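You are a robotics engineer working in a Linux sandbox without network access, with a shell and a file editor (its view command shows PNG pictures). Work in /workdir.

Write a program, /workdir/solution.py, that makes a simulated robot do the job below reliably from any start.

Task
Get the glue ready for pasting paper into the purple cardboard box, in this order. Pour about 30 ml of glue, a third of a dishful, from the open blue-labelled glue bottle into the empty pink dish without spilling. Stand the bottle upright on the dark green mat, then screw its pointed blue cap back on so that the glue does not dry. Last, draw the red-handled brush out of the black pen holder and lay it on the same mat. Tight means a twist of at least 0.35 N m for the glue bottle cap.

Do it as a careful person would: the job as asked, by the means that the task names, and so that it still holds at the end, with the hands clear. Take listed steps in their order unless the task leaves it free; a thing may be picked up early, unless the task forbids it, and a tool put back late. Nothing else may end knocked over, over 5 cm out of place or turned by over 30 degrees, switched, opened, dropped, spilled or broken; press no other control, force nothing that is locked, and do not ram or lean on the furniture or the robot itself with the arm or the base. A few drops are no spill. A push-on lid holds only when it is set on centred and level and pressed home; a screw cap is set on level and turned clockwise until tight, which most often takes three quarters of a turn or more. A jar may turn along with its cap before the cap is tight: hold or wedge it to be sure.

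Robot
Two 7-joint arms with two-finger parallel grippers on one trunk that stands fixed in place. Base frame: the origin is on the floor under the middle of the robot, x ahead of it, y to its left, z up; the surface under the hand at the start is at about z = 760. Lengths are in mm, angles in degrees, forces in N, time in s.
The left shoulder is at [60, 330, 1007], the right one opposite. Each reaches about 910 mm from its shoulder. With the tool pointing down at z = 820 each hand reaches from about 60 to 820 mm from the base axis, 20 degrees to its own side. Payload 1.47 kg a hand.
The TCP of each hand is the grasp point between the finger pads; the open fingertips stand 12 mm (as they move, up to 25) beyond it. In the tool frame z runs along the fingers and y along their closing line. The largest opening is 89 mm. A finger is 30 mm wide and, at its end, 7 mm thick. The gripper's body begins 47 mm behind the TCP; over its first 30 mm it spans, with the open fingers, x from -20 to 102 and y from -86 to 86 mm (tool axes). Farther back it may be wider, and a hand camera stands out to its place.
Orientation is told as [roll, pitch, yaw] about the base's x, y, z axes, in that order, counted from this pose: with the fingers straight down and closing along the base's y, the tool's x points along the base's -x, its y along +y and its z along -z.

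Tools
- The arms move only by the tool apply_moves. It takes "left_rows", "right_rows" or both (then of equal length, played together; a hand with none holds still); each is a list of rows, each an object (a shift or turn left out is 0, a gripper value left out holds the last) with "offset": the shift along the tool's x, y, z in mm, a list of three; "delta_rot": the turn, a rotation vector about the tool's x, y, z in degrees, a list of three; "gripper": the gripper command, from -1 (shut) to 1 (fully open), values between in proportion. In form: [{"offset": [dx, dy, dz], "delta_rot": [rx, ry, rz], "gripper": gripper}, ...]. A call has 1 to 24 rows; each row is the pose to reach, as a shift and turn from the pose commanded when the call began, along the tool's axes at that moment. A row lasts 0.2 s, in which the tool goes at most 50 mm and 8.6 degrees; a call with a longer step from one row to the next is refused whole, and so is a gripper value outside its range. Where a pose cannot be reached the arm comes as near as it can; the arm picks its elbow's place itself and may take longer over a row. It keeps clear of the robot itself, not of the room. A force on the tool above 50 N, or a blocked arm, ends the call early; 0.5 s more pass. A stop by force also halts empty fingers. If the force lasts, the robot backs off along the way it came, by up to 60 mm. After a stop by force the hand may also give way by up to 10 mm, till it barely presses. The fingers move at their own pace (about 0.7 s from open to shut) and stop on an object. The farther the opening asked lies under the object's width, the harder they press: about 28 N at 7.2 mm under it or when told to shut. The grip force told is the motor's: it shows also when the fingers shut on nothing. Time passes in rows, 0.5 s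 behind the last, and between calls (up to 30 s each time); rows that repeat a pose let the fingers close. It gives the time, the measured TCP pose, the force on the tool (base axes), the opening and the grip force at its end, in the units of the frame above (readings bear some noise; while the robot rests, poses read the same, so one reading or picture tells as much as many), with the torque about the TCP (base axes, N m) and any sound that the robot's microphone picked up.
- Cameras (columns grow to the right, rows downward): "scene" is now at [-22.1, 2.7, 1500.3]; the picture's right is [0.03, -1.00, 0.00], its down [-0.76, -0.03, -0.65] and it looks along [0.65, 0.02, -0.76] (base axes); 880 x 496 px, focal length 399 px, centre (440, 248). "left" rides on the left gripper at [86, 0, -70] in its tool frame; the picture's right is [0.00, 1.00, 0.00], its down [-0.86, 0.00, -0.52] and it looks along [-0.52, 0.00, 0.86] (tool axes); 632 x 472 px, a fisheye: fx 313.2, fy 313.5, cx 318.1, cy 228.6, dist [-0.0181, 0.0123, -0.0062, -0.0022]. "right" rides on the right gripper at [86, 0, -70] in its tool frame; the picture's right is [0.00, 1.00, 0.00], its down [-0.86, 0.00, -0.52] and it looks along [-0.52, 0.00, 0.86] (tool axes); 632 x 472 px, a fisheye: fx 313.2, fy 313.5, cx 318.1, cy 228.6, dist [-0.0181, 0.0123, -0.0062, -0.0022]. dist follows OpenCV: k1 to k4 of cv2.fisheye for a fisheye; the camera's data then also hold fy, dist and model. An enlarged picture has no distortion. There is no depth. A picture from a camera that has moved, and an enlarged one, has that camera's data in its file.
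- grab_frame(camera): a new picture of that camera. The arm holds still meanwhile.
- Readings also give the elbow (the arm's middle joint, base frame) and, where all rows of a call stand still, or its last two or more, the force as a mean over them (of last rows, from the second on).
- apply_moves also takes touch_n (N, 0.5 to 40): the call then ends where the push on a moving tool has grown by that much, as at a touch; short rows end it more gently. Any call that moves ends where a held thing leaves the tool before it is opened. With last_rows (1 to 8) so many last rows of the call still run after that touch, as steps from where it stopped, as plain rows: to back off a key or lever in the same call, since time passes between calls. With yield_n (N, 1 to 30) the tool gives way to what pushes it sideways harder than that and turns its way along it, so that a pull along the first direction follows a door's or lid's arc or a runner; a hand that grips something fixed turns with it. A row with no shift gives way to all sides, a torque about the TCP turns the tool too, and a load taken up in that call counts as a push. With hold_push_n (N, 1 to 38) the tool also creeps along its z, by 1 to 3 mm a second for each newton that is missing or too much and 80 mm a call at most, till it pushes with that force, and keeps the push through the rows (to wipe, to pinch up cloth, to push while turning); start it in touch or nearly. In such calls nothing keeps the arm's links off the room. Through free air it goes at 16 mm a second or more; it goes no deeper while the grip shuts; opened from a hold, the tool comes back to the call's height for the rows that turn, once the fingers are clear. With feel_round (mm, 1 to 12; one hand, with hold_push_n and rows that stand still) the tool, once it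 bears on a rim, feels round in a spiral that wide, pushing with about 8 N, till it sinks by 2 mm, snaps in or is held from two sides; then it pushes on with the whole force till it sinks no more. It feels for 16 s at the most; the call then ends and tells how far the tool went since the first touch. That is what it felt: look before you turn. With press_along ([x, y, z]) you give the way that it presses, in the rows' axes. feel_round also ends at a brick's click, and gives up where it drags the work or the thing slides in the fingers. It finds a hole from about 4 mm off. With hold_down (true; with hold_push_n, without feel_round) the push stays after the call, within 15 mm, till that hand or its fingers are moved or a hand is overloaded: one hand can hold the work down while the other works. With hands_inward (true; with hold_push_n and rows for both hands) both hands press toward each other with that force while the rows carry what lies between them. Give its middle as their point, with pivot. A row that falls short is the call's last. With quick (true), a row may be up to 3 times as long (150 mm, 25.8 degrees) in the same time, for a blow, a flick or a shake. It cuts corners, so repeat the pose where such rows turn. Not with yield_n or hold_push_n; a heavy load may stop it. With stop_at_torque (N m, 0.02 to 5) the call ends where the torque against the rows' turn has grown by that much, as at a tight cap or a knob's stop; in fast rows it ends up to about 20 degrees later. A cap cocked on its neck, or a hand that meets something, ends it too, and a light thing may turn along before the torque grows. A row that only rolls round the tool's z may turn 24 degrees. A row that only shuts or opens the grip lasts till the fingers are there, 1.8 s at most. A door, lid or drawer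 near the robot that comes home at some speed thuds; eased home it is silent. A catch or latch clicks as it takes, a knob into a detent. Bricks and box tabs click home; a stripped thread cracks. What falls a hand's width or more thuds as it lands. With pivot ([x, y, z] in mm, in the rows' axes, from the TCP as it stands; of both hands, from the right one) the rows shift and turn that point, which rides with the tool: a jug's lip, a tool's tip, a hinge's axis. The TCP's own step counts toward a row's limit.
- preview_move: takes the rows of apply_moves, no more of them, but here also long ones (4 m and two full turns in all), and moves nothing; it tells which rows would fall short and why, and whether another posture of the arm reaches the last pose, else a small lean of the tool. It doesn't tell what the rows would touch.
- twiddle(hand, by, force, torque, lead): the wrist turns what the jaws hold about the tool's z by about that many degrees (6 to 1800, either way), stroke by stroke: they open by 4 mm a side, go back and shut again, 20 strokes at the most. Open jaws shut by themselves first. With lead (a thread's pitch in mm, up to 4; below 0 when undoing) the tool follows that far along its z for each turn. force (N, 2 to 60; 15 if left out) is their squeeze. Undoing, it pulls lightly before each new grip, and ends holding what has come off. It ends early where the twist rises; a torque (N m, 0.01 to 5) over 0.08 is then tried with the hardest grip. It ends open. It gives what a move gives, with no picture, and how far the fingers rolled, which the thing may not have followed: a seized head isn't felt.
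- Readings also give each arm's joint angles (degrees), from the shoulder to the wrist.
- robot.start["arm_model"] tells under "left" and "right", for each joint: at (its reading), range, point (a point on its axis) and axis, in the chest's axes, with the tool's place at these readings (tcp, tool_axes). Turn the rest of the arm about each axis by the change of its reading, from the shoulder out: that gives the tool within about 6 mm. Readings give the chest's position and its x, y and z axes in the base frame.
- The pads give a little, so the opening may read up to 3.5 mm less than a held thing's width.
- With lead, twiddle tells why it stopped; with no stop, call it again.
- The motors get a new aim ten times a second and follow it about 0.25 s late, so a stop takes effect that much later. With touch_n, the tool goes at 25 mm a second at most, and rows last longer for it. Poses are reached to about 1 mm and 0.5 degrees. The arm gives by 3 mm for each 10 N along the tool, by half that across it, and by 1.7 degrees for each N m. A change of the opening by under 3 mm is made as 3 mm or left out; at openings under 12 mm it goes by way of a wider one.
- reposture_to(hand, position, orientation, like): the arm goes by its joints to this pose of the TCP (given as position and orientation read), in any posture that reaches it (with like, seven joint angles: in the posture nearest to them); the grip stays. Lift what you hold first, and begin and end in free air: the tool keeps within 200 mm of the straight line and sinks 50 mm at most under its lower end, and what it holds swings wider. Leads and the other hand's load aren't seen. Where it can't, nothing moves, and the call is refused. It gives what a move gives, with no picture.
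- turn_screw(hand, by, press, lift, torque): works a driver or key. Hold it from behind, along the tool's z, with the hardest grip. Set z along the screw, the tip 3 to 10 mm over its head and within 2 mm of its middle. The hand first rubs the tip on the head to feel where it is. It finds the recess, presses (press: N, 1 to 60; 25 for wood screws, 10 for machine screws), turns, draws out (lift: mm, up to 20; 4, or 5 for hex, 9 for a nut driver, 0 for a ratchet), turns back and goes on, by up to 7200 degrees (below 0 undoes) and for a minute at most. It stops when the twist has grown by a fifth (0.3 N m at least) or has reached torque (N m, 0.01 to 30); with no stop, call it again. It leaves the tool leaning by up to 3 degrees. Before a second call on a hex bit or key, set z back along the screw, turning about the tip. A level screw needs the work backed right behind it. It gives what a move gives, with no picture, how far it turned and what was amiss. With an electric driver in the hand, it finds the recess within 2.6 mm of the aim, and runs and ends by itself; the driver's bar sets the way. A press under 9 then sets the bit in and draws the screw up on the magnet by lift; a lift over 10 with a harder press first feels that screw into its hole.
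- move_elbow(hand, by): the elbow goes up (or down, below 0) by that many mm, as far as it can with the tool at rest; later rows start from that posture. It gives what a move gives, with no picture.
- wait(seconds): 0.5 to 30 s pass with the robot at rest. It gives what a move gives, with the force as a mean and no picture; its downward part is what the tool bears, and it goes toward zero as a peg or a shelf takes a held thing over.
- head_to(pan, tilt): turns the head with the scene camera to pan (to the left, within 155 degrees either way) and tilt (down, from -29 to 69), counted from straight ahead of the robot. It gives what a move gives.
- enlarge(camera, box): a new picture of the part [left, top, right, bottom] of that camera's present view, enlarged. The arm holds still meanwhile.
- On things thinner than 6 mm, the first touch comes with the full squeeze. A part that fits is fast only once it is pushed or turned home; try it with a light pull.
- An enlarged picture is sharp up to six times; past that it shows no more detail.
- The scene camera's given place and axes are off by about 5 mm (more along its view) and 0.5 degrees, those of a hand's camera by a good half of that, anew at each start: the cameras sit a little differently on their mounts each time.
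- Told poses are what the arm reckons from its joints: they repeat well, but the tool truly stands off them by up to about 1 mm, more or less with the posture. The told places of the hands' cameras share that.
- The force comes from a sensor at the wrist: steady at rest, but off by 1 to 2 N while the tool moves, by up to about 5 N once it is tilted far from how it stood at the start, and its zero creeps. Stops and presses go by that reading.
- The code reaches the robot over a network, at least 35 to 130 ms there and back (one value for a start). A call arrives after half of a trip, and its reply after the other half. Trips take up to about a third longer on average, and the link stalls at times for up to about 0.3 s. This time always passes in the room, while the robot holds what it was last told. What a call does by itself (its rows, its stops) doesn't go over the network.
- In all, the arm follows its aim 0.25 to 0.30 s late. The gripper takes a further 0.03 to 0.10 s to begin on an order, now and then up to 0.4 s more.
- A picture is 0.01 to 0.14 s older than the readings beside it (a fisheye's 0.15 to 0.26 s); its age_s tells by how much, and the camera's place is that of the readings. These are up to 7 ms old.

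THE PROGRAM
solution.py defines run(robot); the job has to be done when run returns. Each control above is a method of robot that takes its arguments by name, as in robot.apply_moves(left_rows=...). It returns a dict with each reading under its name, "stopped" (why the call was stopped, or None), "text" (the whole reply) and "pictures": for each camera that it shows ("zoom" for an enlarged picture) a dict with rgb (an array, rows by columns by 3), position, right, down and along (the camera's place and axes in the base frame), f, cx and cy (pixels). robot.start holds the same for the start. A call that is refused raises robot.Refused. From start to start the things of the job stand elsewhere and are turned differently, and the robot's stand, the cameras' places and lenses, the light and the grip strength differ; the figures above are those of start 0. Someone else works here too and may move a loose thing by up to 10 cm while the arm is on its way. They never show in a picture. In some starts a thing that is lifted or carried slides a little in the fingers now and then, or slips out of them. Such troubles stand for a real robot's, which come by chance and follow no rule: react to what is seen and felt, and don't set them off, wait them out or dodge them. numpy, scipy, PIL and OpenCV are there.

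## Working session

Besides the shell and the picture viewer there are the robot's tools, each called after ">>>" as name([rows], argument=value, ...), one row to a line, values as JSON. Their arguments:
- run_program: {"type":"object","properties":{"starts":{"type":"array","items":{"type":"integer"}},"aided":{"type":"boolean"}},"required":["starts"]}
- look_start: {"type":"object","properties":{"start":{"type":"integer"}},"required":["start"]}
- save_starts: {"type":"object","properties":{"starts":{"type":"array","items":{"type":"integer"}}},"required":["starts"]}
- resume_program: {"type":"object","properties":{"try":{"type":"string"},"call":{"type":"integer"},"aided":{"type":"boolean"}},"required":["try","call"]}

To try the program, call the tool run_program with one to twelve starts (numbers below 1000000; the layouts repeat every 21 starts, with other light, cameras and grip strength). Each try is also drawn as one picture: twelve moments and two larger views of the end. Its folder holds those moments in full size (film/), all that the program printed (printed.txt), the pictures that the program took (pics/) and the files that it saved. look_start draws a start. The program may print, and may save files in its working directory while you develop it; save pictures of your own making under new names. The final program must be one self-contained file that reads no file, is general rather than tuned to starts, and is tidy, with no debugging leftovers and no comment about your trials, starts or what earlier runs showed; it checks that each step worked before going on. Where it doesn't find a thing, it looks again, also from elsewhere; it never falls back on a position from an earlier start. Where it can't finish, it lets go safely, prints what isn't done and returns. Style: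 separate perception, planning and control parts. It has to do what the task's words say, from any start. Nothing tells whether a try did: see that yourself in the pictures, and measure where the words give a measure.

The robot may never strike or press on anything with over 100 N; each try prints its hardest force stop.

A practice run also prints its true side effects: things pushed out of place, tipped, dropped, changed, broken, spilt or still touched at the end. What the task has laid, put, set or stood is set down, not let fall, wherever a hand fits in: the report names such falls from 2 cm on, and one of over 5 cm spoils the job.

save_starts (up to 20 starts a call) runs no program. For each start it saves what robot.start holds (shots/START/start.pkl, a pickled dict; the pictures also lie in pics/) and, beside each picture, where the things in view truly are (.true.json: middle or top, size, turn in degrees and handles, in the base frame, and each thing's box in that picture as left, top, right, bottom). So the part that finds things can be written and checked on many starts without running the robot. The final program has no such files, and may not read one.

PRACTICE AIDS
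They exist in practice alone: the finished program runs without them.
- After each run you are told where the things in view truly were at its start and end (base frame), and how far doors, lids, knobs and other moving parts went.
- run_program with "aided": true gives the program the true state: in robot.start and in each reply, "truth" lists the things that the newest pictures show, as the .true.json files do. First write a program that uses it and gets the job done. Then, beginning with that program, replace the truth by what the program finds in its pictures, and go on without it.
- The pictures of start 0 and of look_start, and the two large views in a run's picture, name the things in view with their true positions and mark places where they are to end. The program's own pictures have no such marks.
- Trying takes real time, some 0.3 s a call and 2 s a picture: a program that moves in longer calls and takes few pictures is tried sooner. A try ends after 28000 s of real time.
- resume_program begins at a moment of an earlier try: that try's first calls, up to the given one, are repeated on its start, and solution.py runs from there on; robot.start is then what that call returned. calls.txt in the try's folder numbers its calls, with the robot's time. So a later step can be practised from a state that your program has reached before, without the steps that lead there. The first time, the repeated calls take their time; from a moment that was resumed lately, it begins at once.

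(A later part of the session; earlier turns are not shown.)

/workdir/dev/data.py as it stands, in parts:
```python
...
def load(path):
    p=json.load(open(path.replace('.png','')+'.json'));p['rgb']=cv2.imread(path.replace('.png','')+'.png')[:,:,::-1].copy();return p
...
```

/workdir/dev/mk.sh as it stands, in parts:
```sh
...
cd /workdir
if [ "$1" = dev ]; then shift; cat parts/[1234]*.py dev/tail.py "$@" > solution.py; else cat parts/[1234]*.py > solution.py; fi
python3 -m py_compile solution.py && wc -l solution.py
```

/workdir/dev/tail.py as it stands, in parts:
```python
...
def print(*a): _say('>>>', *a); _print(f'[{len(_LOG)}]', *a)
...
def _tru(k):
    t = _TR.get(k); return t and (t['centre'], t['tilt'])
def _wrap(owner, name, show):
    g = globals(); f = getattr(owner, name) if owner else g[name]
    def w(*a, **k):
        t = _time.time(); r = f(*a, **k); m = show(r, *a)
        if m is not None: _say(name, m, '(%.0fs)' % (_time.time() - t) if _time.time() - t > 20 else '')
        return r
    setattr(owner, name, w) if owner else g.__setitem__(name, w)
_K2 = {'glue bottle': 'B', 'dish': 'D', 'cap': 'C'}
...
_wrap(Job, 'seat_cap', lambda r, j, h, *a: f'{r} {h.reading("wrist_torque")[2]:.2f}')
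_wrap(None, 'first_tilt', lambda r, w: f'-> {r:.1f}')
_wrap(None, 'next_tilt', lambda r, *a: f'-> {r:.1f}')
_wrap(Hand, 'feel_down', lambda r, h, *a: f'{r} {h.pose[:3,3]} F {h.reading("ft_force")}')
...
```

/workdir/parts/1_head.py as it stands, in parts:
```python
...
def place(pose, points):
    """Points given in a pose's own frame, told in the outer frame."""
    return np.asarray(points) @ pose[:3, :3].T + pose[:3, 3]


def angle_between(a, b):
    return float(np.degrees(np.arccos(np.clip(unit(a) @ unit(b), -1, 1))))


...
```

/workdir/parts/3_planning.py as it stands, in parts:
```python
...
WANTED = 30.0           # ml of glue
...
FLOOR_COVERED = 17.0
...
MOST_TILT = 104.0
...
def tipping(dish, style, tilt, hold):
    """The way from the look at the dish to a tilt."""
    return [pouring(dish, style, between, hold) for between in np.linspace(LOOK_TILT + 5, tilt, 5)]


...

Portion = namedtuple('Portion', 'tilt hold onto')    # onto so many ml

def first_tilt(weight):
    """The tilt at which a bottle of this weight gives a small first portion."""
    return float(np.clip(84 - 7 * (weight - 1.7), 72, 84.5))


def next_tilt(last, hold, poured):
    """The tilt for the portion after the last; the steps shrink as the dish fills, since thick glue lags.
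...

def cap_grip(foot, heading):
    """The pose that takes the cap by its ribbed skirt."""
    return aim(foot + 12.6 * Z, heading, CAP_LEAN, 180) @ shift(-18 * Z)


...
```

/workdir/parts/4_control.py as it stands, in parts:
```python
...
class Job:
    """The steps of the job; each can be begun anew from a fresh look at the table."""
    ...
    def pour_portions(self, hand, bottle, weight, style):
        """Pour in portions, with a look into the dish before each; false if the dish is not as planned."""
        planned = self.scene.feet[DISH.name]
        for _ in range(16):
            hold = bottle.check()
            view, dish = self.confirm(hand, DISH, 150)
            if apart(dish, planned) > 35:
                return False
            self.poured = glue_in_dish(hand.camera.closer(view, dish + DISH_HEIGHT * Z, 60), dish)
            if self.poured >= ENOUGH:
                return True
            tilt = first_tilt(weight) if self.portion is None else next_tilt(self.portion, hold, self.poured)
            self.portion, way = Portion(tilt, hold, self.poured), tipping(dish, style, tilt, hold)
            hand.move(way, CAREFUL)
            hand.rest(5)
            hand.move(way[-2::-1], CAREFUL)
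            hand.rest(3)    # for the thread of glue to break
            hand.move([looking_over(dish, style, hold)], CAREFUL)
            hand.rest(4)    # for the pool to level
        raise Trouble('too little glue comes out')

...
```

View /workdir/view/f249.png

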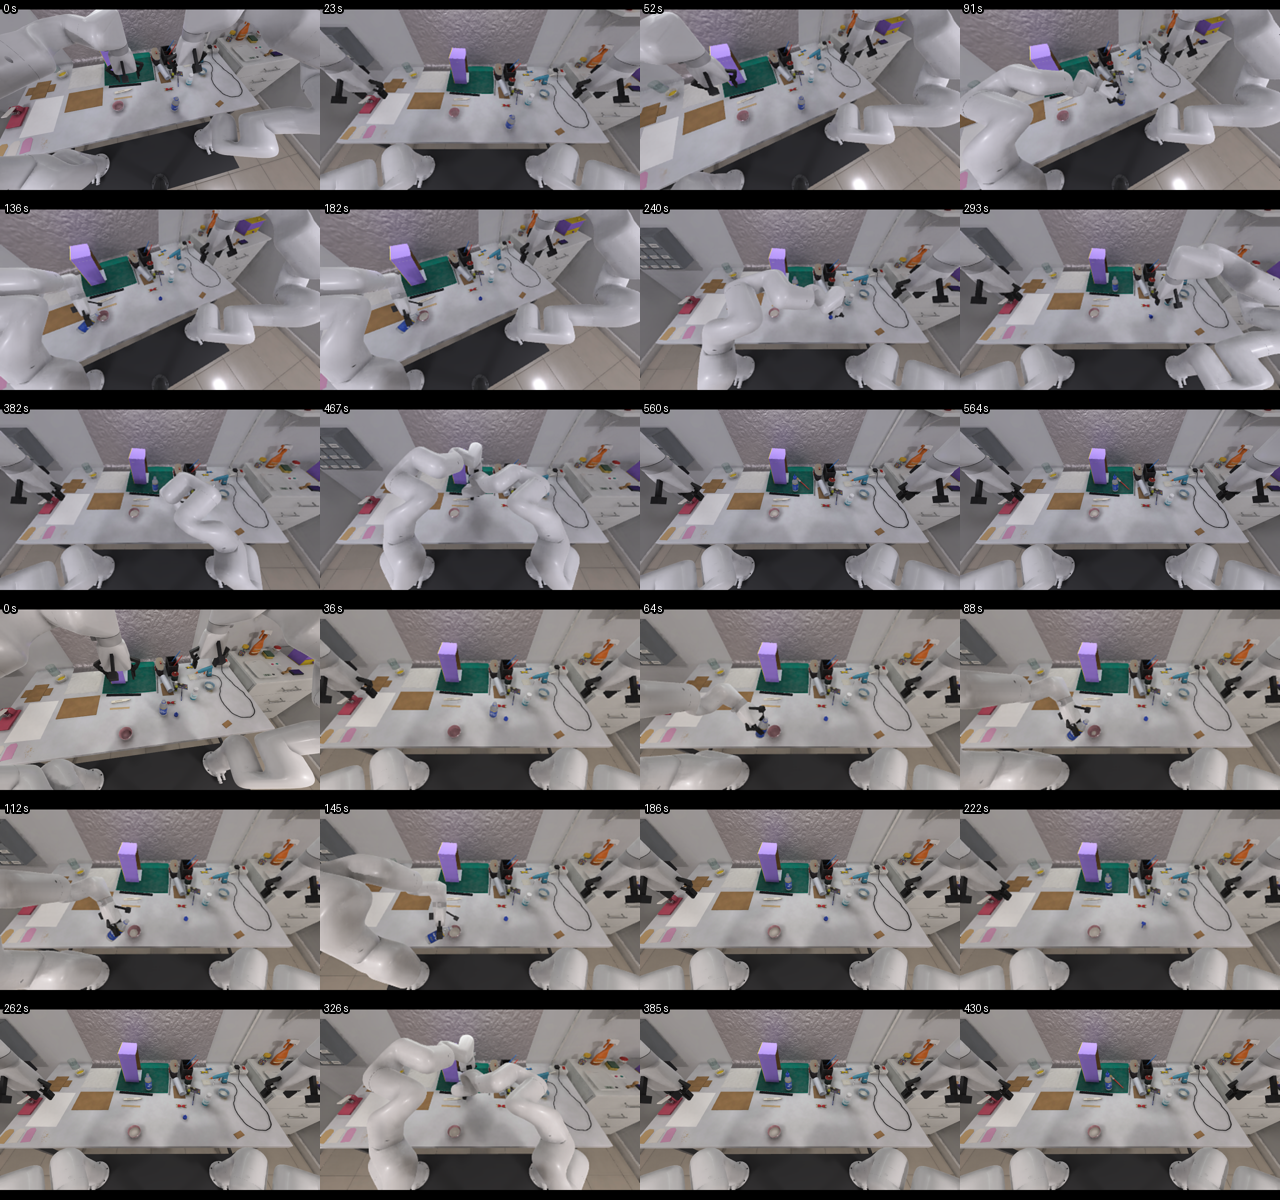

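```bash
cd /workdir; cp -r parts parts_v7; python3 - <<'E'
p='parts/3_planning.py'; t=open(p).read()
old=t[t.index("Portion = namedtuple("):t.index('def cap_grip(')]
new='''Portion = namedtuple('Portion', 'tilt hold onto dry')    # onto so many ml, after so many that added nothing


def first_portion(weight, hold, poured):
    """A small first portion, for a bottle of this weight."""
    return Portion(float(np.clip(84 - 7 * (weight - 1.7), 72, 84.5)), hold, poured, 0)


def next_portion(last, hold, poured):
    """The portion after the last; the steps in tilt shrink as the dish fills, since thick glue lags.

    Once the dish's floor is covered, a portion may heap up there without showing from above,
    so the steps grow again only when several in a row have added nothing.
    A bottle that has swung in the pads meanwhile has a less certain tilt, so it begins lower.
    """
    dry = last.dry + 1 if poured < last.onto + 1.5 else 0
    at_most = max(poured, last.onto + 6) if last.onto > FLOOR_COVERED else poured
    step = min(2.5, max(0.3, (WANTED - at_most) / 12) + 0.75 * max(0, dry - 1))
    swing = angle_between(last.hold[:3, 2], hold[:3, 2])
    return Portion(min(MOST_TILT, last.tilt + max(step - 0.6 * swing, -1.5)), hold, poured, dry)


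'''
open(p,'w').write(t.replace(old,new))
p='parts/4_control.py'; t=open(p).read()
old='''            tilt = first_tilt(weight) if self.portion is None else next_tilt(self.portion, hold, self.poured)
            self.portion, way = Portion(tilt, hold, self.poured), tipping(dish, style, tilt, hold)
'''
new='''            if self.portion is None:
                self.portion = first_portion(weight, hold, self.poured)
            else:
                self.portion = next_portion(self.portion, hold, self.poured)
            way = tipping(dish, style, self.portion.tilt, hold)
'''
assert old in t; open(p,'w').write(t.replace(old,new))
p='dev/tail.py'; t=open(p).read()
t=t.replace("""_wrap(None, 'first_tilt', lambda r, w: f'-> {r:.1f}')
_wrap(None, 'next_tilt', lambda r, *a: f'-> {r:.1f}')""","""_wrap(None, 'first_portion', lambda r, *a: f'-> {r.tilt:.1f}')
_wrap(None, 'next_portion', lambda r, *a: f'-> {r.tilt:.1f} dry {r.dry}')
_wrap(Load, 'follow', lambda r, l: f'{l.name} {r} tilt {angle_between((l.hand.pose @ l.hold)[:3,2], Z):.1f} middle {place(l.hand.pose @ l.hold, (74 if l.name != "cap" else 21) * Z)} true {_tru(_K2[l.name])}')""")
open(p,'w').write(t)
E
cat > dev/pouronly.py <<'E'

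_sd0 = Job.steps_done
def _sd(self):
    r = _sd0(self)
    return 4 if r >= 2 else r
Job.steps_done = _sd
ROUNDS = 6
E
dev/mk.sh dev dev/pouronly.py
```

```text
1853 solution.py
```

>>> run_program(starts=[254,249,250,207,212,215], aided=true)

```text
start 254: the program ran to its end; ended at 185 s after 114 calls; force stops 0; side effects: none; picture: runs/036_start254/film.png
truly, at the start (base frame, mm): glue bottle middle [344.0, -155.0, 834.0], turned 75.0 degrees; mixing dish middle [240.0, 110.0, 777.0], turned 158.0 degrees; craft mat middle [779.0, 87.0, 764.0], turned -90.0 degrees; glue brush middle [816.0, -306.0, 851.0], turned 0.0 degrees; alcohol bottle cap middle [510.0, -390.0, 863.0], turned -100.0 degrees; alcohol bottle middle [510.0, -390.0, 814.0], turned -100.0 degrees; lime paint cap middle [604.0, -277.0, 806.0], turned 140.0 degrees; white paint cap middle [632.0, -279.0, 824.0], turned 130.0 degrees; glue bottle cap middle [380.0, -230.0, 781.0], turned -90.0 degrees; pen middle [559.0, -314.0, 763.0], turned 164.0 degrees; bow middle [489.0, -212.0, 765.0], turned -95.0 degrees; paint bottle middle [604.0, -277.0, 784.0], turned 140.0 degrees; paint bottle middle [632.0, -279.0, 793.0], turned 130.0 degrees; plastic palette middle [652.0, -327.0, 761.0], turned -90.0 degrees; glitter glue tube middle [669.0, -316.0, 768.0], turned 71.0 degrees; cardboard offcut middle [649.0, -209.0, 761.0], turned -90.0 degrees
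truly, at the end (base frame, mm): glue bottle middle [664.0, 46.0, 839.0], turned 135.0 degrees; mixing dish middle [240.0, 110.0, 777.0], turned 158.0 degrees; craft mat middle [779.0, 87.0, 764.0], turned -90.0 degrees; glue brush middle [816.0, -306.0, 851.0], turned 0.0 degrees; alcohol bottle cap middle [510.0, -390.0, 863.0], turned -100.0 degrees; cardboard scrap middle [270.0, -550.0, 762.0], turned -65.0 degrees; alcohol bottle middle [510.0, -390.0, 814.0], turned -100.0 degrees; glue bottle cap middle [380.0, -230.0, 781.0], turned -90.0 degrees; lid panel middle [544.0, 450.0, 762.0], turned -90.0 degrees
[114] All steps are done.

start 249: the program ran to its end; ended at 235 s after 161 calls; force stops 0; side effects: none; picture: runs/036_start249/film.png
truly, at the start (base frame, mm): glue bottle middle [311.0, -204.0, 834.0], turned -67.0 degrees; mixing dish middle [411.0, 193.0, 777.0], turned -67.0 degrees; craft mat middle [779.0, 86.0, 764.0], turned -90.0 degrees; glue brush middle [816.0, -307.0, 851.0], turned 0.0 degrees; stirring stick middle [490.0, 160.0, 761.0], turned -93.0 degrees; glue bottle cap middle [380.0, -230.0, 781.0], turned -90.0 degrees; alcohol bottle cap middle [510.0, -390.0, 863.0], turned -100.0 degrees; burnisher middle [555.0, 153.0, 764.0], turned -86.0 degrees; foam strip middle [614.0, 137.0, 761.0], turned 84.0 degrees; bow middle [489.0, -212.0, 765.0], turned -95.0 degrees; alcohol bottle middle [510.0, -390.0, 814.0], turned -100.0 degrees; lime paint cap middle [604.0, -277.0, 806.0], turned 140.0 degrees; white paint cap middle [632.0, -279.0, 824.0], turned 130.0 degrees; pen middle [559.0, -314.0, 763.0], turned 164.0 degrees; paint bottle middle [604.0, -277.0, 784.0], turned 140.0 degrees
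truly, at the end (base frame, mm): glue bottle middle [665.0, 41.0, 839.0], turned 15.0 degrees; mixing dish middle [411.0, 193.0, 777.0], turned -67.0 degrees; craft mat middle [779.0, 86.0, 764.0], turned -90.0 degrees; glue brush middle [816.0, -307.0, 851.0], turned 0.0 degrees; alcohol bottle cap middle [510.0, -390.0, 863.0], turned -100.0 degrees; cardboard scrap middle [270.0, -550.0, 762.0], turned -65.0 degrees; alcohol bottle middle [510.0, -390.0, 814.0], turned -100.0 degrees; glue bottle cap middle [380.0, -230.0, 781.0], turned -90.0 degrees; lid panel middle [544.0, 450.0, 762.0], turned -90.0 degrees
[51] Trouble: the glue bottle has slipped
[161] All steps are done.

start 250: the program ran to its end; ended at 153 s after 103 calls; force stops 0; side effects: none; picture: runs/036_start250/film.png
truly, at the start (base frame, mm): glue bottle middle [411.0, -95.0, 834.0], turned -113.0 degrees; mixing dish middle [283.0, 154.0, 777.0], turned -179.0 degrees; craft mat middle [779.0, 136.0, 764.0], turned -90.0 degrees; glue brush middle [816.0, -257.0, 851.0], turned 0.0 degrees; alcohol bottle cap middle [510.0, -340.0, 863.0], turned -100.0 degrees; alcohol bottle middle [510.0, -340.0, 814.0], turned -100.0 degrees; glue bottle cap middle [380.0, -180.0, 781.0], turned -90.0 degrees; white paint cap middle [632.0, -229.0, 824.0], turned 130.0 degrees; lime paint cap middle [604.0, -227.0, 806.0], turned 140.0 degrees; bow middle [489.0, -162.0, 765.0], turned -95.0 degrees; pen middle [559.0, -264.0, 763.0], turned 164.0 degrees; paint bottle middle [604.0, -227.0, 784.0], turned 140.0 degrees; stirring stick middle [490.0, 210.0, 761.0], turned -93.0 degrees; paint bottle middle [632.0, -229.0, 793.0], turned 130.0 degrees; burnisher middle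 [555.0, 203.0, 764.0], turned -86.0 degrees
truly, at the end (base frame, mm): glue bottle middle [663.0, 91.0, 839.0], turned -60.0 degrees; mixing dish middle [283.0, 154.0, 777.0], turned -179.0 degrees; craft mat middle [779.0, 136.0, 764.0], turned -90.0 degrees; glue brush middle [816.0, -257.0, 851.0], turned 0.0 degrees; alcohol bottle cap middle [510.0, -340.0, 863.0], turned -100.0 degrees; cardboard scrap middle [270.0, -500.0, 762.0], turned -65.0 degrees; alcohol bottle middle [510.0, -340.0, 814.0], turned -100.0 degrees; lid panel middle [544.0, 500.0, 762.0], turned -90.0 degrees
[103] All steps are done.

start 207: the program ran to its end; ended at 192 s after 127 calls; force stops 0; side effects: none; picture: runs/036_start207/film.png
truly, at the start (base frame, mm): glue bottle middle [311.0, -204.0, 834.0], turned -67.0 degrees; mixing dish middle [411.0, 193.0, 777.0], turned -67.0 degrees; craft mat middle [779.0, 86.0, 764.0], turned -90.0 degrees; glue brush middle [816.0, -307.0, 851.0], turned 0.0 degrees; glue bottle cap middle [380.0, -230.0, 781.0], turned -90.0 degrees; alcohol bottle cap middle [510.0, -390.0, 863.0], turned -100.0 degrees; bow middle [489.0, -212.0, 765.0], turned -95.0 degrees; alcohol bottle middle [510.0, -390.0, 814.0], turned -100.0 degrees; lime paint cap middle [604.0, -277.0, 806.0], turned 140.0 degrees; white paint cap middle [632.0, -279.0, 824.0], turned 130.0 degrees; stirring stick middle [490.0, 160.0, 761.0], turned -93.0 degrees; pen middle [559.0, -314.0, 763.0], turned 164.0 degrees; paint bottle middle [604.0, -277.0, 784.0], turned 140.0 degrees
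truly, at the end (base frame, mm): glue bottle middle [661.0, 42.0, 839.0], turned 15.0 degrees; mixing dish middle [411.0, 193.0, 777.0], turned -67.0 degrees; craft mat middle [779.0, 86.0, 764.0], turned -90.0 degrees; glue brush middle [816.0, -307.0, 851.0], turned 0.0 degrees; alcohol bottle cap middle [510.0, -390.0, 863.0], turned -100.0 degrees; cardboard scrap middle [270.0, -550.0, 762.0], turned -65.0 degrees; alcohol bottle middle [510.0, -390.0, 814.0], turned -100.0 degrees; glue bottle cap middle [380.0, -230.0, 781.0], turned -90.0 degrees; lid panel middle [544.0, 450.0, 762.0], turned -90.0 degrees
[127] All steps are done.

start 212: the program ran to its end; ended at 173 s after 114 calls; force stops 0; side effects: none; picture: runs/036_start212/film.png
truly, at the start (base frame, mm): glue bottle middle [344.0, -155.0, 834.0], turned 75.0 degrees; mixing dish middle [240.0, 110.0, 777.0], turned 158.0 degrees; craft mat middle [779.0, 86.0, 764.0], turned -90.0 degrees; glue brush middle [816.0, -307.0, 851.0], turned 0.0 degrees; stirring stick middle [490.0, 160.0, 761.0], turned -93.0 degrees; burnisher middle [555.0, 153.0, 764.0], turned -86.0 degrees; foam strip middle [614.0, 137.0, 761.0], turned 84.0 degrees; bow middle [489.0, -212.0, 765.0], turned -95.0 degrees; glue bottle cap middle [380.0, -230.0, 781.0], turned -90.0 degrees; alcohol bottle cap middle [510.0, -390.0, 863.0], turned -100.0 degrees; straightedge middle [696.0, -139.0, 761.0], turned 174.0 degrees; cardboard offcut middle [649.0, -209.0, 761.0], turned -90.0 degrees; rolled paper middle [672.0, -210.0, 781.0], its own corners [[756.0, -168.0, 793.0], [755.0, -223.0, 790.0], [595.0, -263.0, 787.0], [601.0, -224.0, 801.0]], 26% lying open; lime paint cap middle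 [604.0, -277.0, 806.0], turned 140.0 degrees; white paint cap middle [632.0, -279.0, 824.0], turned 130.0 degrees; paint bottle middle [604.0, -277.0, 784.0], turned 140.0 degrees
truly, at the end (base frame, mm): glue bottle middle [663.0, 44.0, 839.0], turned 135.0 degrees; mixing dish middle [240.0, 110.0, 777.0], turned 158.0 degrees; craft mat middle [779.0, 86.0, 764.0], turned -90.0 degrees; glue brush middle [816.0, -307.0, 851.0], turned 0.0 degrees; alcohol bottle cap middle [510.0, -390.0, 863.0], turned -100.0 degrees; cardboard scrap middle [270.0, -550.0, 762.0], turned -65.0 degrees; alcohol bottle middle [510.0, -390.0, 814.0], turned -100.0 degrees; glue bottle cap middle [380.0, -230.0, 781.0], turned -90.0 degrees; lid panel middle [544.0, 450.0, 762.0], turned -90.0 degrees
[114] All steps are done.

start 215: the program ran to its end; ended at 184 s after 118 calls; force stops 0; side effects: none; picture: runs/036_start215/film.png
truly, at the start (base frame, mm): glue bottle middle [459.0, 71.0, 834.0], turned -128.0 degrees; mixing dish middle [402.0, 230.0, 777.0], turned -3.0 degrees; craft mat middle [829.0, 136.0, 764.0], turned -90.0 degrees; glue brush middle [866.0, -257.0, 851.0], turned 0.0 degrees; alcohol bottle cap middle [560.0, -340.0, 863.0], turned -100.0 degrees; glue bottle cap middle [430.0, -180.0, 781.0], turned -90.0 degrees; bow middle [539.0, -162.0, 765.0], turned -95.0 degrees; alcohol bottle middle [560.0, -340.0, 814.0], turned -100.0 degrees; stirring stick middle [540.0, 210.0, 761.0], turned -93.0 degrees; lime paint cap middle [654.0, -227.0, 806.0], turned 140.0 degrees; white paint cap middle [682.0, -229.0, 824.0], turned 130.0 degrees; pen middle [609.0, -264.0, 763.0], turned 164.0 degrees; burnisher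 middle [605.0, 203.0, 764.0], turned -86.0 degrees; paint bottle middle [654.0, -227.0, 784.0], turned 140.0 degrees; paint bottle middle [682.0, -229.0, 793.0], turned 130.0 degrees; foam strip middle [664.0, 187.0, 761.0], turned 84.0 degrees
truly, at the end (base frame, mm): glue bottle middle [715.0, 94.0, 839.0], turned -76.0 degrees; mixing dish middle [402.0, 230.0, 777.0], turned -3.0 degrees; craft mat middle [829.0, 136.0, 764.0], turned -90.0 degrees; glue brush middle [866.0, -257.0, 851.0], turned 0.0 degrees; cardboard scrap middle [320.0, -500.0, 762.0], turned -65.0 degrees; alcohol bottle cap middle [560.0, -340.0, 863.0], turned -100.0 degrees; alcohol bottle middle [560.0, -340.0, 814.0], turned -100.0 degrees
[118] All steps are done.
```

```bash
cd /workdir; for n in 254 249 250 207 212 215; do echo == $n; grep -h "follow\|fit_held\|portion\|glue_in\|>>>\|feel_down\|weight" runs/036_start$n/dev.txt | python3 -c "
import sys,re
lean=''
for l in sys.stdin:
    l=l.strip()
    if 'fit_held' in l: lean=l[l.index('lean'):]; continue
    print(re.sub(r'\s+',' ',l.replace('follow glue bottle','f').replace('glue_in_dish','ml')), lean if 'follow' in l else '')
" | cut -c1-150; done
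```

```text
== 254
[35] f True tilt 0.0 middle [ 342.2 -154.2 891.7] true ([343.0, -154.0, 892.0], 0) lean 65.9 score 0.94
[35] take_bottle weight 1.90 (29s) 
[37] f True tilt 0.0 middle [ 342.2 -154.2 891.7] true ([343.0, -154.0, 892.0], 0) lean 65.9 score 0.94
[41] f True tilt 52.5 middle [230.8 184.6 890.5] true ([233.0, 185.0, 891.0], 53) lean 61.8 score 0.96
[44] ml 0.0 share 0.000 
[44] first_portion -> 82.6 
[52] f True tilt 54.7 middle [225.9 179. 891.5] true ([228.0, 180.0, 892.0], 56) lean 61.5 score 0.96
[55] ml 4.7 share 0.215 
[55] next_portion -> 84.7 dry 0 
[63] f True tilt 55.2 middle [225.8 179. 891.5] true ([228.0, 180.0, 892.0], 56) lean 61.3 score 0.96
[66] ml 11.4 share 0.422 
[66] next_portion -> 86.3 dry 0 
[74] f True tilt 54.5 middle [225.9 178.9 890.9] true ([227.0, 180.0, 892.0], 56) lean 61.1 score 0.96
[77] ml 16.3 share 0.491 
[77] next_portion -> 87.0 dry 0 
[85] f True tilt 55.1 middle [226.8 178.6 891.7] true ([228.0, 179.0, 892.0], 56) lean 61.8 score 0.96
[88] ml 29.3 share 0.554 
[91] f True tilt 1.0 middle [242.1 127. 892.3] true ([243.0, 128.0, 893.0], 2) lean 62.1 score 0.97
[97] f True tilt 5.5 middle [666.7 36.6 887.3] true ([665.0, 41.0, 887.0], 1) lean 56.6 score 0.97
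[99] feel_down True [666.8 39.5 848.2] F [ 0.3 -0.7 0.9] 
[114] >>> All steps are done. 
== 249
[51] f True tilt 3.3 middle [ 312.3 -203.5 841.6] true ([312.0, -207.0, 835.0], 2) lean 68.1 score 0.79
[51] >>> Trouble: the glue bottle has slipped 
[53] feel_down True [ 312.9 -204.6 893. ] F [ 0.5 -0.3 2.7] 
[93] f True tilt 0.1 middle [ 313.1 -210.7 892.4] true ([314.0, -210.0, 892.0], 0) lean 64.8 score 0.92
[93] take_bottle weight 1.30 (36s) 
[95] f True tilt 0.1 middle [ 313.1 -210.7 892.4] true ([314.0, -210.0, 892.0], 0) lean 64.8 score 0.92
[99] f True tilt 55.0 middle [372.9 252.9 891.7] true ([373.0, 254.0, 892.0], 55) lean 64.3 score 0.90
[102] ml 0.0 share 0.000 
[102] first_portion -> 84.5 
[110] f True tilt 55.1 middle [376.5 253.9 891.3] true ([377.0, 255.0, 892.0], 55) lean 64.6 score 0.90
[113] ml 5.9 share 0.256 
[113] next_portion -> 86.5 dry 0 
[121] f True tilt 54.7 middle [376.6 253.9 891.6] true ([377.0, 255.0, 892.0], 55) lean 64.8 score 0.91
[124] ml 17.6 share 0.500 
[124] next_portion -> 87.5 dry 0 
[132] f True tilt 55.3 middle [376.2 253.7 891.5] true ([377.0, 255.0, 892.0], 55) lean 64.6 score 0.90
[135] ml 28.5 share 0.551 
[138] f True tilt 0.1 middle [401.2 204.6 892.6] true ([402.0, 206.0, 893.0], 0) lean 64.7 score 0.93
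[144] f True tilt 3.7 middle [667.5 36.4 890.3] true ([666.0, 39.0, 890.0], 2) lean 61.1 score 0.96
[146] feel_down True [666.2 38.6 840.5] F [ 0.4 -0.7 0.3] 
[161] >>> All steps are done. 
== 250
[35] f True tilt 0.1 middle [409.9 -96.7 891.7] true ([410.0, -96.0, 892.0], 0) lean 64.7 score 0.94
[35] take_bottle weight 1.50 (28s) 
[37] f True tilt 0.1 middle [409.9 -96.7 891.7] true ([410.0, -96.0, 892.0], 0) lean 64.7 score 0.94
[41] f True tilt 54.5 middle [246.5 218.8 892.5] true ([248.0, 220.0, 893.0], 55) lean 64.3 score 0.94
[44] ml 0.0 share 0.000 
[44] first_portion -> 84.5 
[52] f True tilt 55.0 middle [248.4 214. 892.3] true ([250.0, 215.0, 892.0], 55) lean 64.6 score 0.95
[55] ml 4.8 share 0.222 
[55] next_portion -> 86.6 dry 0 
[63] f True tilt 54.5 middle [248.6 214.4 891. ] true ([250.0, 215.0, 892.0], 55) lean 63.7 score 0.95
[66] ml 18.4 share 0.505 
[66] next_portion -> 87.2 dry 0 
[74] f True tilt 54.8 middle [247.5 214.9 891.2] true ([249.0, 216.0, 892.0], 55) lean 63.7 score 0.95
[77] ml 29.1 share 0.553 
[80] f True tilt 1.1 middle [275. 170.7 893.1] true ([276.0, 173.0, 892.0], 0) lean 62.6 score 0.97
[86] f True tilt 2.8 middle [666.7 85.1 888.9] true ([664.0, 88.0, 889.0], 0) lean 59.9 score 0.97
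[88] feel_down True [665.8 88.3 842.2] F [-0.2 -0.1 0.3] 
[103] >>> All steps are done. 
== 207
[48] f True tilt 0.0 middle [ 310.4 -204.6 892.2] true ([311.0, -204.0, 892.0], 0) lean 64.9 score 0.95
[48] take_bottle weight 1.80 (34s) 
[50] f True tilt 0.0 middle [ 310.4 -204.6 892.2] true ([311.0, -204.0, 892.0], 0) lean 64.9 score 0.95
[54] f True tilt 51.1 middle [387.5 253.1 889.5] true ([389.0, 256.0, 892.0], 54) lean 59.1 score 0.97
[57] ml 0.0 share 0.000 
[57] first_portion -> 83.3 
[65] f True tilt 52.6 middle [375. 253.1 890.2] true ([377.0, 256.0, 893.0], 56) lean 55.1 score 0.97
[68] ml 9.7 share 0.372 
[68] next_portion -> 82.6 dry 0 
[76] f True tilt 55.2 middle [375.8 251.7 891.5] true ([378.0, 254.0, 895.0], 58) lean 55.1 score 0.98
[79] ml 13.5 share 0.473 
[79] next_portion -> 84.0 dry 0 
[87] f True tilt 54.9 middle [375.7 251.4 891.4] true ([378.0, 254.0, 895.0], 58) lean 54.9 score 0.97
[90] ml 18.2 share 0.503 
[90] next_portion -> 84.9 dry 0 
[98] f True tilt 55.0 middle [375. 252.8 891.2] true ([377.0, 255.0, 894.0], 58) lean 55.1 score 0.97
[101] ml 28.6 share 0.551 
[104] f True tilt 0.2 middle [416.4 201.6 892.1] true ([417.0, 206.0, 893.0], 4) lean 54.9 score 0.97
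[110] f True tilt 0.1 middle [667. 33.1 891.8] true ([664.0, 37.0, 888.0], 4) lean 54.1 score 0.95
[112] feel_down True [665.1 34.9 848.8] F [ 0.1 -0.3 1.6] 
[127] >>> All steps are done. 
== 212
[35] f True tilt 0.0 middle [ 342.4 -156. 891.2] true ([343.0, -155.0, 892.0], 0) lean 65.0 score 0.93
[35] take_bottle weight 1.40 (28s) 
[37] f True tilt 0.0 middle [ 342.4 -156. 891.2] true ([343.0, -155.0, 892.0], 0) lean 65.0 score 0.93
[41] f True tilt 55.2 middle [228. 187. 892.] true ([229.0, 187.0, 892.0], 55) lean 65.1 score 0.92
[44] ml 0.0 share 0.000 
[44] first_portion -> 84.5 
[52] f True tilt 54.9 middle [226.5 179.2 891.7] true ([228.0, 180.0, 892.0], 55) lean 65.0 score 0.91
[55] ml 6.0 share 0.260 
[55] next_portion -> 86.5 dry 0 
[63] f True tilt 54.8 middle [226.2 178.9 892.3] true ([227.0, 179.0, 893.0], 55) lean 65.2 score 0.91
[66] ml 19.6 share 0.513 
[66] next_portion -> 87.4 dry 0 
[74] f True tilt 55.2 middle [227.3 179.2 891.2] true ([228.0, 180.0, 892.0], 55) lean 64.9 score 0.92
[77] ml 21.8 share 0.523 
[77] next_portion -> 87.7 dry 0 
[85] f True tilt 55.1 middle [227.3 179. 891.7] true ([228.0, 179.0, 892.0], 55) lean 65.2 score 0.92
[88] ml 30.4 share 0.559 
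[91] f True tilt 0.1 middle [237.4 132.5 892.5] true ([238.0, 133.0, 893.0], 0) lean 65.4 score 0.94
[97] f True tilt 6.2 middle [667.1 36.5 886.4] true ([665.0, 40.0, 886.0], 2) lean 58.6 score 0.97
[99] feel_down True [665.9 38.6 845. ] F [ 0.2 -0.6 0.3] 
[114] >>> All steps are done. 
== 215
[35] f True tilt 0.2 middle [458.5 70.1 892.2] true ([459.0, 71.0, 892.0], 0) lean 66.5 score 0.94
[35] take_bottle weight 1.60 (31s) 
[37] f True tilt 0.2 middle [458.5 70.1 892.2] true ([459.0, 71.0, 892.0], 0) lean 66.5 score 0.94
[41] f True tilt 55.2 middle [405.6 308.1 891.1] true ([406.0, 308.0, 891.0], 55) lean 65.9 score 0.92
[44] ml 0.0 share 0.000 
[44] first_portion -> 84.5 
[52] f True tilt 54.8 middle [389.8 298.5 891.5] true ([390.0, 299.0, 892.0], 55) lean 65.9 score 0.92
[55] ml 7.2 share 0.295 
[55] next_portion -> 86.4 dry 0 
[63] f True tilt 54.3 middle [390.2 297.6 891.8] true ([391.0, 299.0, 892.0], 55) lean 64.6 score 0.93
[66] ml 19.7 share 0.513 
[66] next_portion -> 86.4 dry 0 
[74] f True tilt 54.9 middle [389. 297.7 891.5] true ([390.0, 299.0, 892.0], 55) lean 64.6 score 0.93
[77] ml 26.9 share 0.544 
[77] next_portion -> 86.7 dry 0 
[85] f True tilt 55.1 middle [389.1 298.3 891.6] true ([390.0, 299.0, 892.0], 55) lean 64.6 score 0.93
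[88] ml 31.2 share 0.562 
[91] f True tilt 0.3 middle [415.4 252.4 891.9] true ([416.0, 253.0, 891.0], 1) lean 64.9 score 0.95
[97] f True tilt 7.6 middle [717.3 84.5 883.2] true ([715.0, 90.0, 883.0], 3) lean 56.9 score 0.97
[99] feel_down True [717.2 88.4 853.1] F [0. 0.3 0.2] 
[118] >>> All steps are done. 
```

```bash
cd /workdir; python3 - <<'E'
p='parts/3_planning.py'; t=open(p).read()
old=t[t.index("    step = min(2.5, max(0.3"):t.index('def cap_grip(')]
new='''    step = float(np.clip((WANTED - at_most) / 12, 0.3 if dry < 2 else 2, 2.5))
    swing = angle_between(last.hold[:3, 2], hold[:3, 2])
    return Portion(min(MOST_TILT, last.tilt - 0.6 * swing + step), hold, poured, dry)


'''
open(p,'w').write(t.replace(old,new))
E
sed -n 158,217p parts/2_perception.py; sed -n 247,290p parts/2_perception.py; grep -h '"name": "\(rolled\|paint bottle\|white paint\|lime\|bead\|red lid\|trinket\|glitter\|pen\|plastic\|bow\|straight\|cardboard off\|foam\|burn\)' -r shots/0 >/dev/null; python3 - <<'E'
import json,glob
seen={}
for f in glob.glob('/workdir/shots/0/**/*.true.json',recursive=True):
    d=json.load(open(f)); d=d if isinstance(d,list) else d.get('things',d)
    for t in d: seen[(t['name'],tuple(t.get('centre') or t.get('middle')))]=t
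for k,t in sorted(seen.items()):
    if k[1][1]<60 and k[1][0]>440: print(k,t.get('size'),t.get('turn') or t.get('yaw'))
E
```

```text
def refine(score, best, step, finest):
    """The parameters near best at which score is highest, by a pattern search, and that score."""
    top, axes = score(best), np.eye(len(best))
    moves = [s * e for e in axes for s in (1, -1)]
    moves += [s * a + t * b for a, b in itertools.combinations(axes, 2) for s in (1, -1) for t in (1, -1)]
    for _ in range(60):
        values = [score(best + step * move) for move in moves]
        if max(values) > top + 1e-4:
            best, top = best + step * moves[int(np.argmax(values))], max(values)
        elif step > finest:
            step /= 2
        else:
            break
    return best, top


def climb(score, spans, step, finest, starts=1):
    """Like refine, but from the best nodes of a grid that spans so many steps round zero."""
    grid = np.array(list(itertools.product(*(range(-span, span + 1) for span in spans))))
    nodes = sorted(grid, key=lambda node: 1e-3 * np.abs(node).sum() - score(step * node))
    return max((refine(score, step * node, step, finest) for node in nodes[:starts]), key=lambda fit: fit[1])


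def fit_standing(view, shape, foot, step=4.0, span=0):
    """The best fit of an upright thing near foot, at foot's height."""
    def posed(offset):
        return shift(foot + np.append(offset, 0))

    offset, score = climb(lambda offset: likeness(view, shape, posed(offset)), (span, span), step,
                          max(0.15, 0.3 / view.scale(foot)))
    return Sighting(posed(offset), score)


def fallen_cap(point, heading, tilt):
    """The pose of a cap that lies with its skirt on a point and its nozzle toward a heading."""
    height = CAP_RADIUS * np.sin(np.radians(tilt)) - SKIRT_MIDDLE * np.cos(np.radians(tilt))
    return shift(point + height * Z) @ turn(Z, heading) @ turn(Y, tilt) @ shift(-SKIRT_MIDDLE * Z)


def fit_fallen_cap(view, point):
    """The best fit near a point of a cap that lies on its skirt, or on its skirt and its tip."""
    def fit(heading, tilt):
        def posed(change):
            return fallen_cap(point + np.append(change[:2], 0), heading + 3 * change[2], tilt)

        change, score = refine(lambda change: likeness(view, CAP, posed(change)), np.zeros(3), 4.0, 0.5)
        return Sighting(posed(change), score)

    return likeliest(fit(heading, tilt) for heading in range(0, 360, 30) for tilt in (90, 115))


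def fit_resting(view, shape, foot):
    """The best fit of a thing on the table: upright or, if it is the cap, perhaps on its side."""
    upright = fit_standing(view, shape, foot)
    if shape is not CAP or upright.score > 0.88:
        return upright
    return likeliest([upright, fit_fallen_cap(view, upright.pose[:3, 3])])


def within_reach(point):
    return 170 < point[0] < 960 and abs(point[1]) < 560


def candidates(view, shape):
    """Sightings of what might be the thing standing on the table, the likeliest first."""
    sightings = []
    for patch in view.patches(shape.colour):
        seed = view.at_height(patch.mean(0), TABLE + shape.middle)
        area = len(patch) / view.scale(seed) ** 2 / shape.size ** 2
        if within_reach(seed) and 0.025 < area < 8:
            sightings.append(fit_standing(view, shape, np.append(seed[:2], TABLE), shape.size / 12, 4))
    return sorted(sightings, key=lambda sighting: -sighting.score)


def flat_points(view, colour, height):
    """The largest patch of a colour within reach, laid out at a height; it may be empty."""
    for patch in view.patches(colour, least=200):
        points = view.at_height(patch, height)
        if within_reach(points[np.argmin(points[:, 0])]):
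            return points
    return np.zeros((0, 3))


def find_mat(view):
    """The pose of the mat's near right corner, with x pointing away from the robot, or None."""
    points = flat_points(view, 'green', MAT_TOP)
    if len(points) == 0:
        return None
    front = points[points[:, 0] < points[:, 0].min() + 220]
    _, sides, heading = cv2.minAreaRect(np.float32(front[:, :2]))
    if min(sides) < 150:
        return None
    mat = turn(Z, (heading + 45) % 90 - 45)
    low = np.percentile(place(mat.T, front), 0.3, axis=0)
    return mat @ shift([low[0], low[1], MAT_TOP])


def find_mat_corner(view, mat):
    """The mat's corner in the frame of its supposed pose; an edge that does not show counts as in place."""
    pixels = np.argwhere(view.paint('green') > 0.5)[:, ::-1]
    points = place(np.linalg.inv(mat), view.at_height(pixels, MAT_TOP))
    corner = np.zeros(3)
    for across, along in ((0, 1), (1, 0)):
('alcohol bottle', (510.0, -290.0, 814.0)) [46.0, 46.0, 108.0] -100.0
('alcohol bottle cap', (510.0, -290.0, 863.0)) [32.0, 32.0, 16.0] -100.0
('bow', (489.0, -112.0, 765.0)) [78.0, 26.0, 11.0] -95.0
('glue bottle', (530.0, 39.0, 834.0)) [52.0, 52.0, 148.0] -81.0
('glue brush', (816.0, -207.0, 851.0)) [22.0, 12.0, 198.0] 0.0
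('lime paint cap', (604.0, -177.0, 806.0)) [22.0, 22.0, 10.0] 140.0
('paint bottle', (604.0, -177.0, 784.0)) [22.0, 22.0, 48.0] 140.0
('paint bottle', (632.0, -179.0, 793.0)) [27.0, 27.0, 66.0] 130.0
('pen', (559.0, -214.0, 763.0)) [125.0, 7.0, 6.0] 164.0
('white paint cap', (632.0, -179.0, 824.0)) [24.0, 24.0, 11.0] 130.0
```

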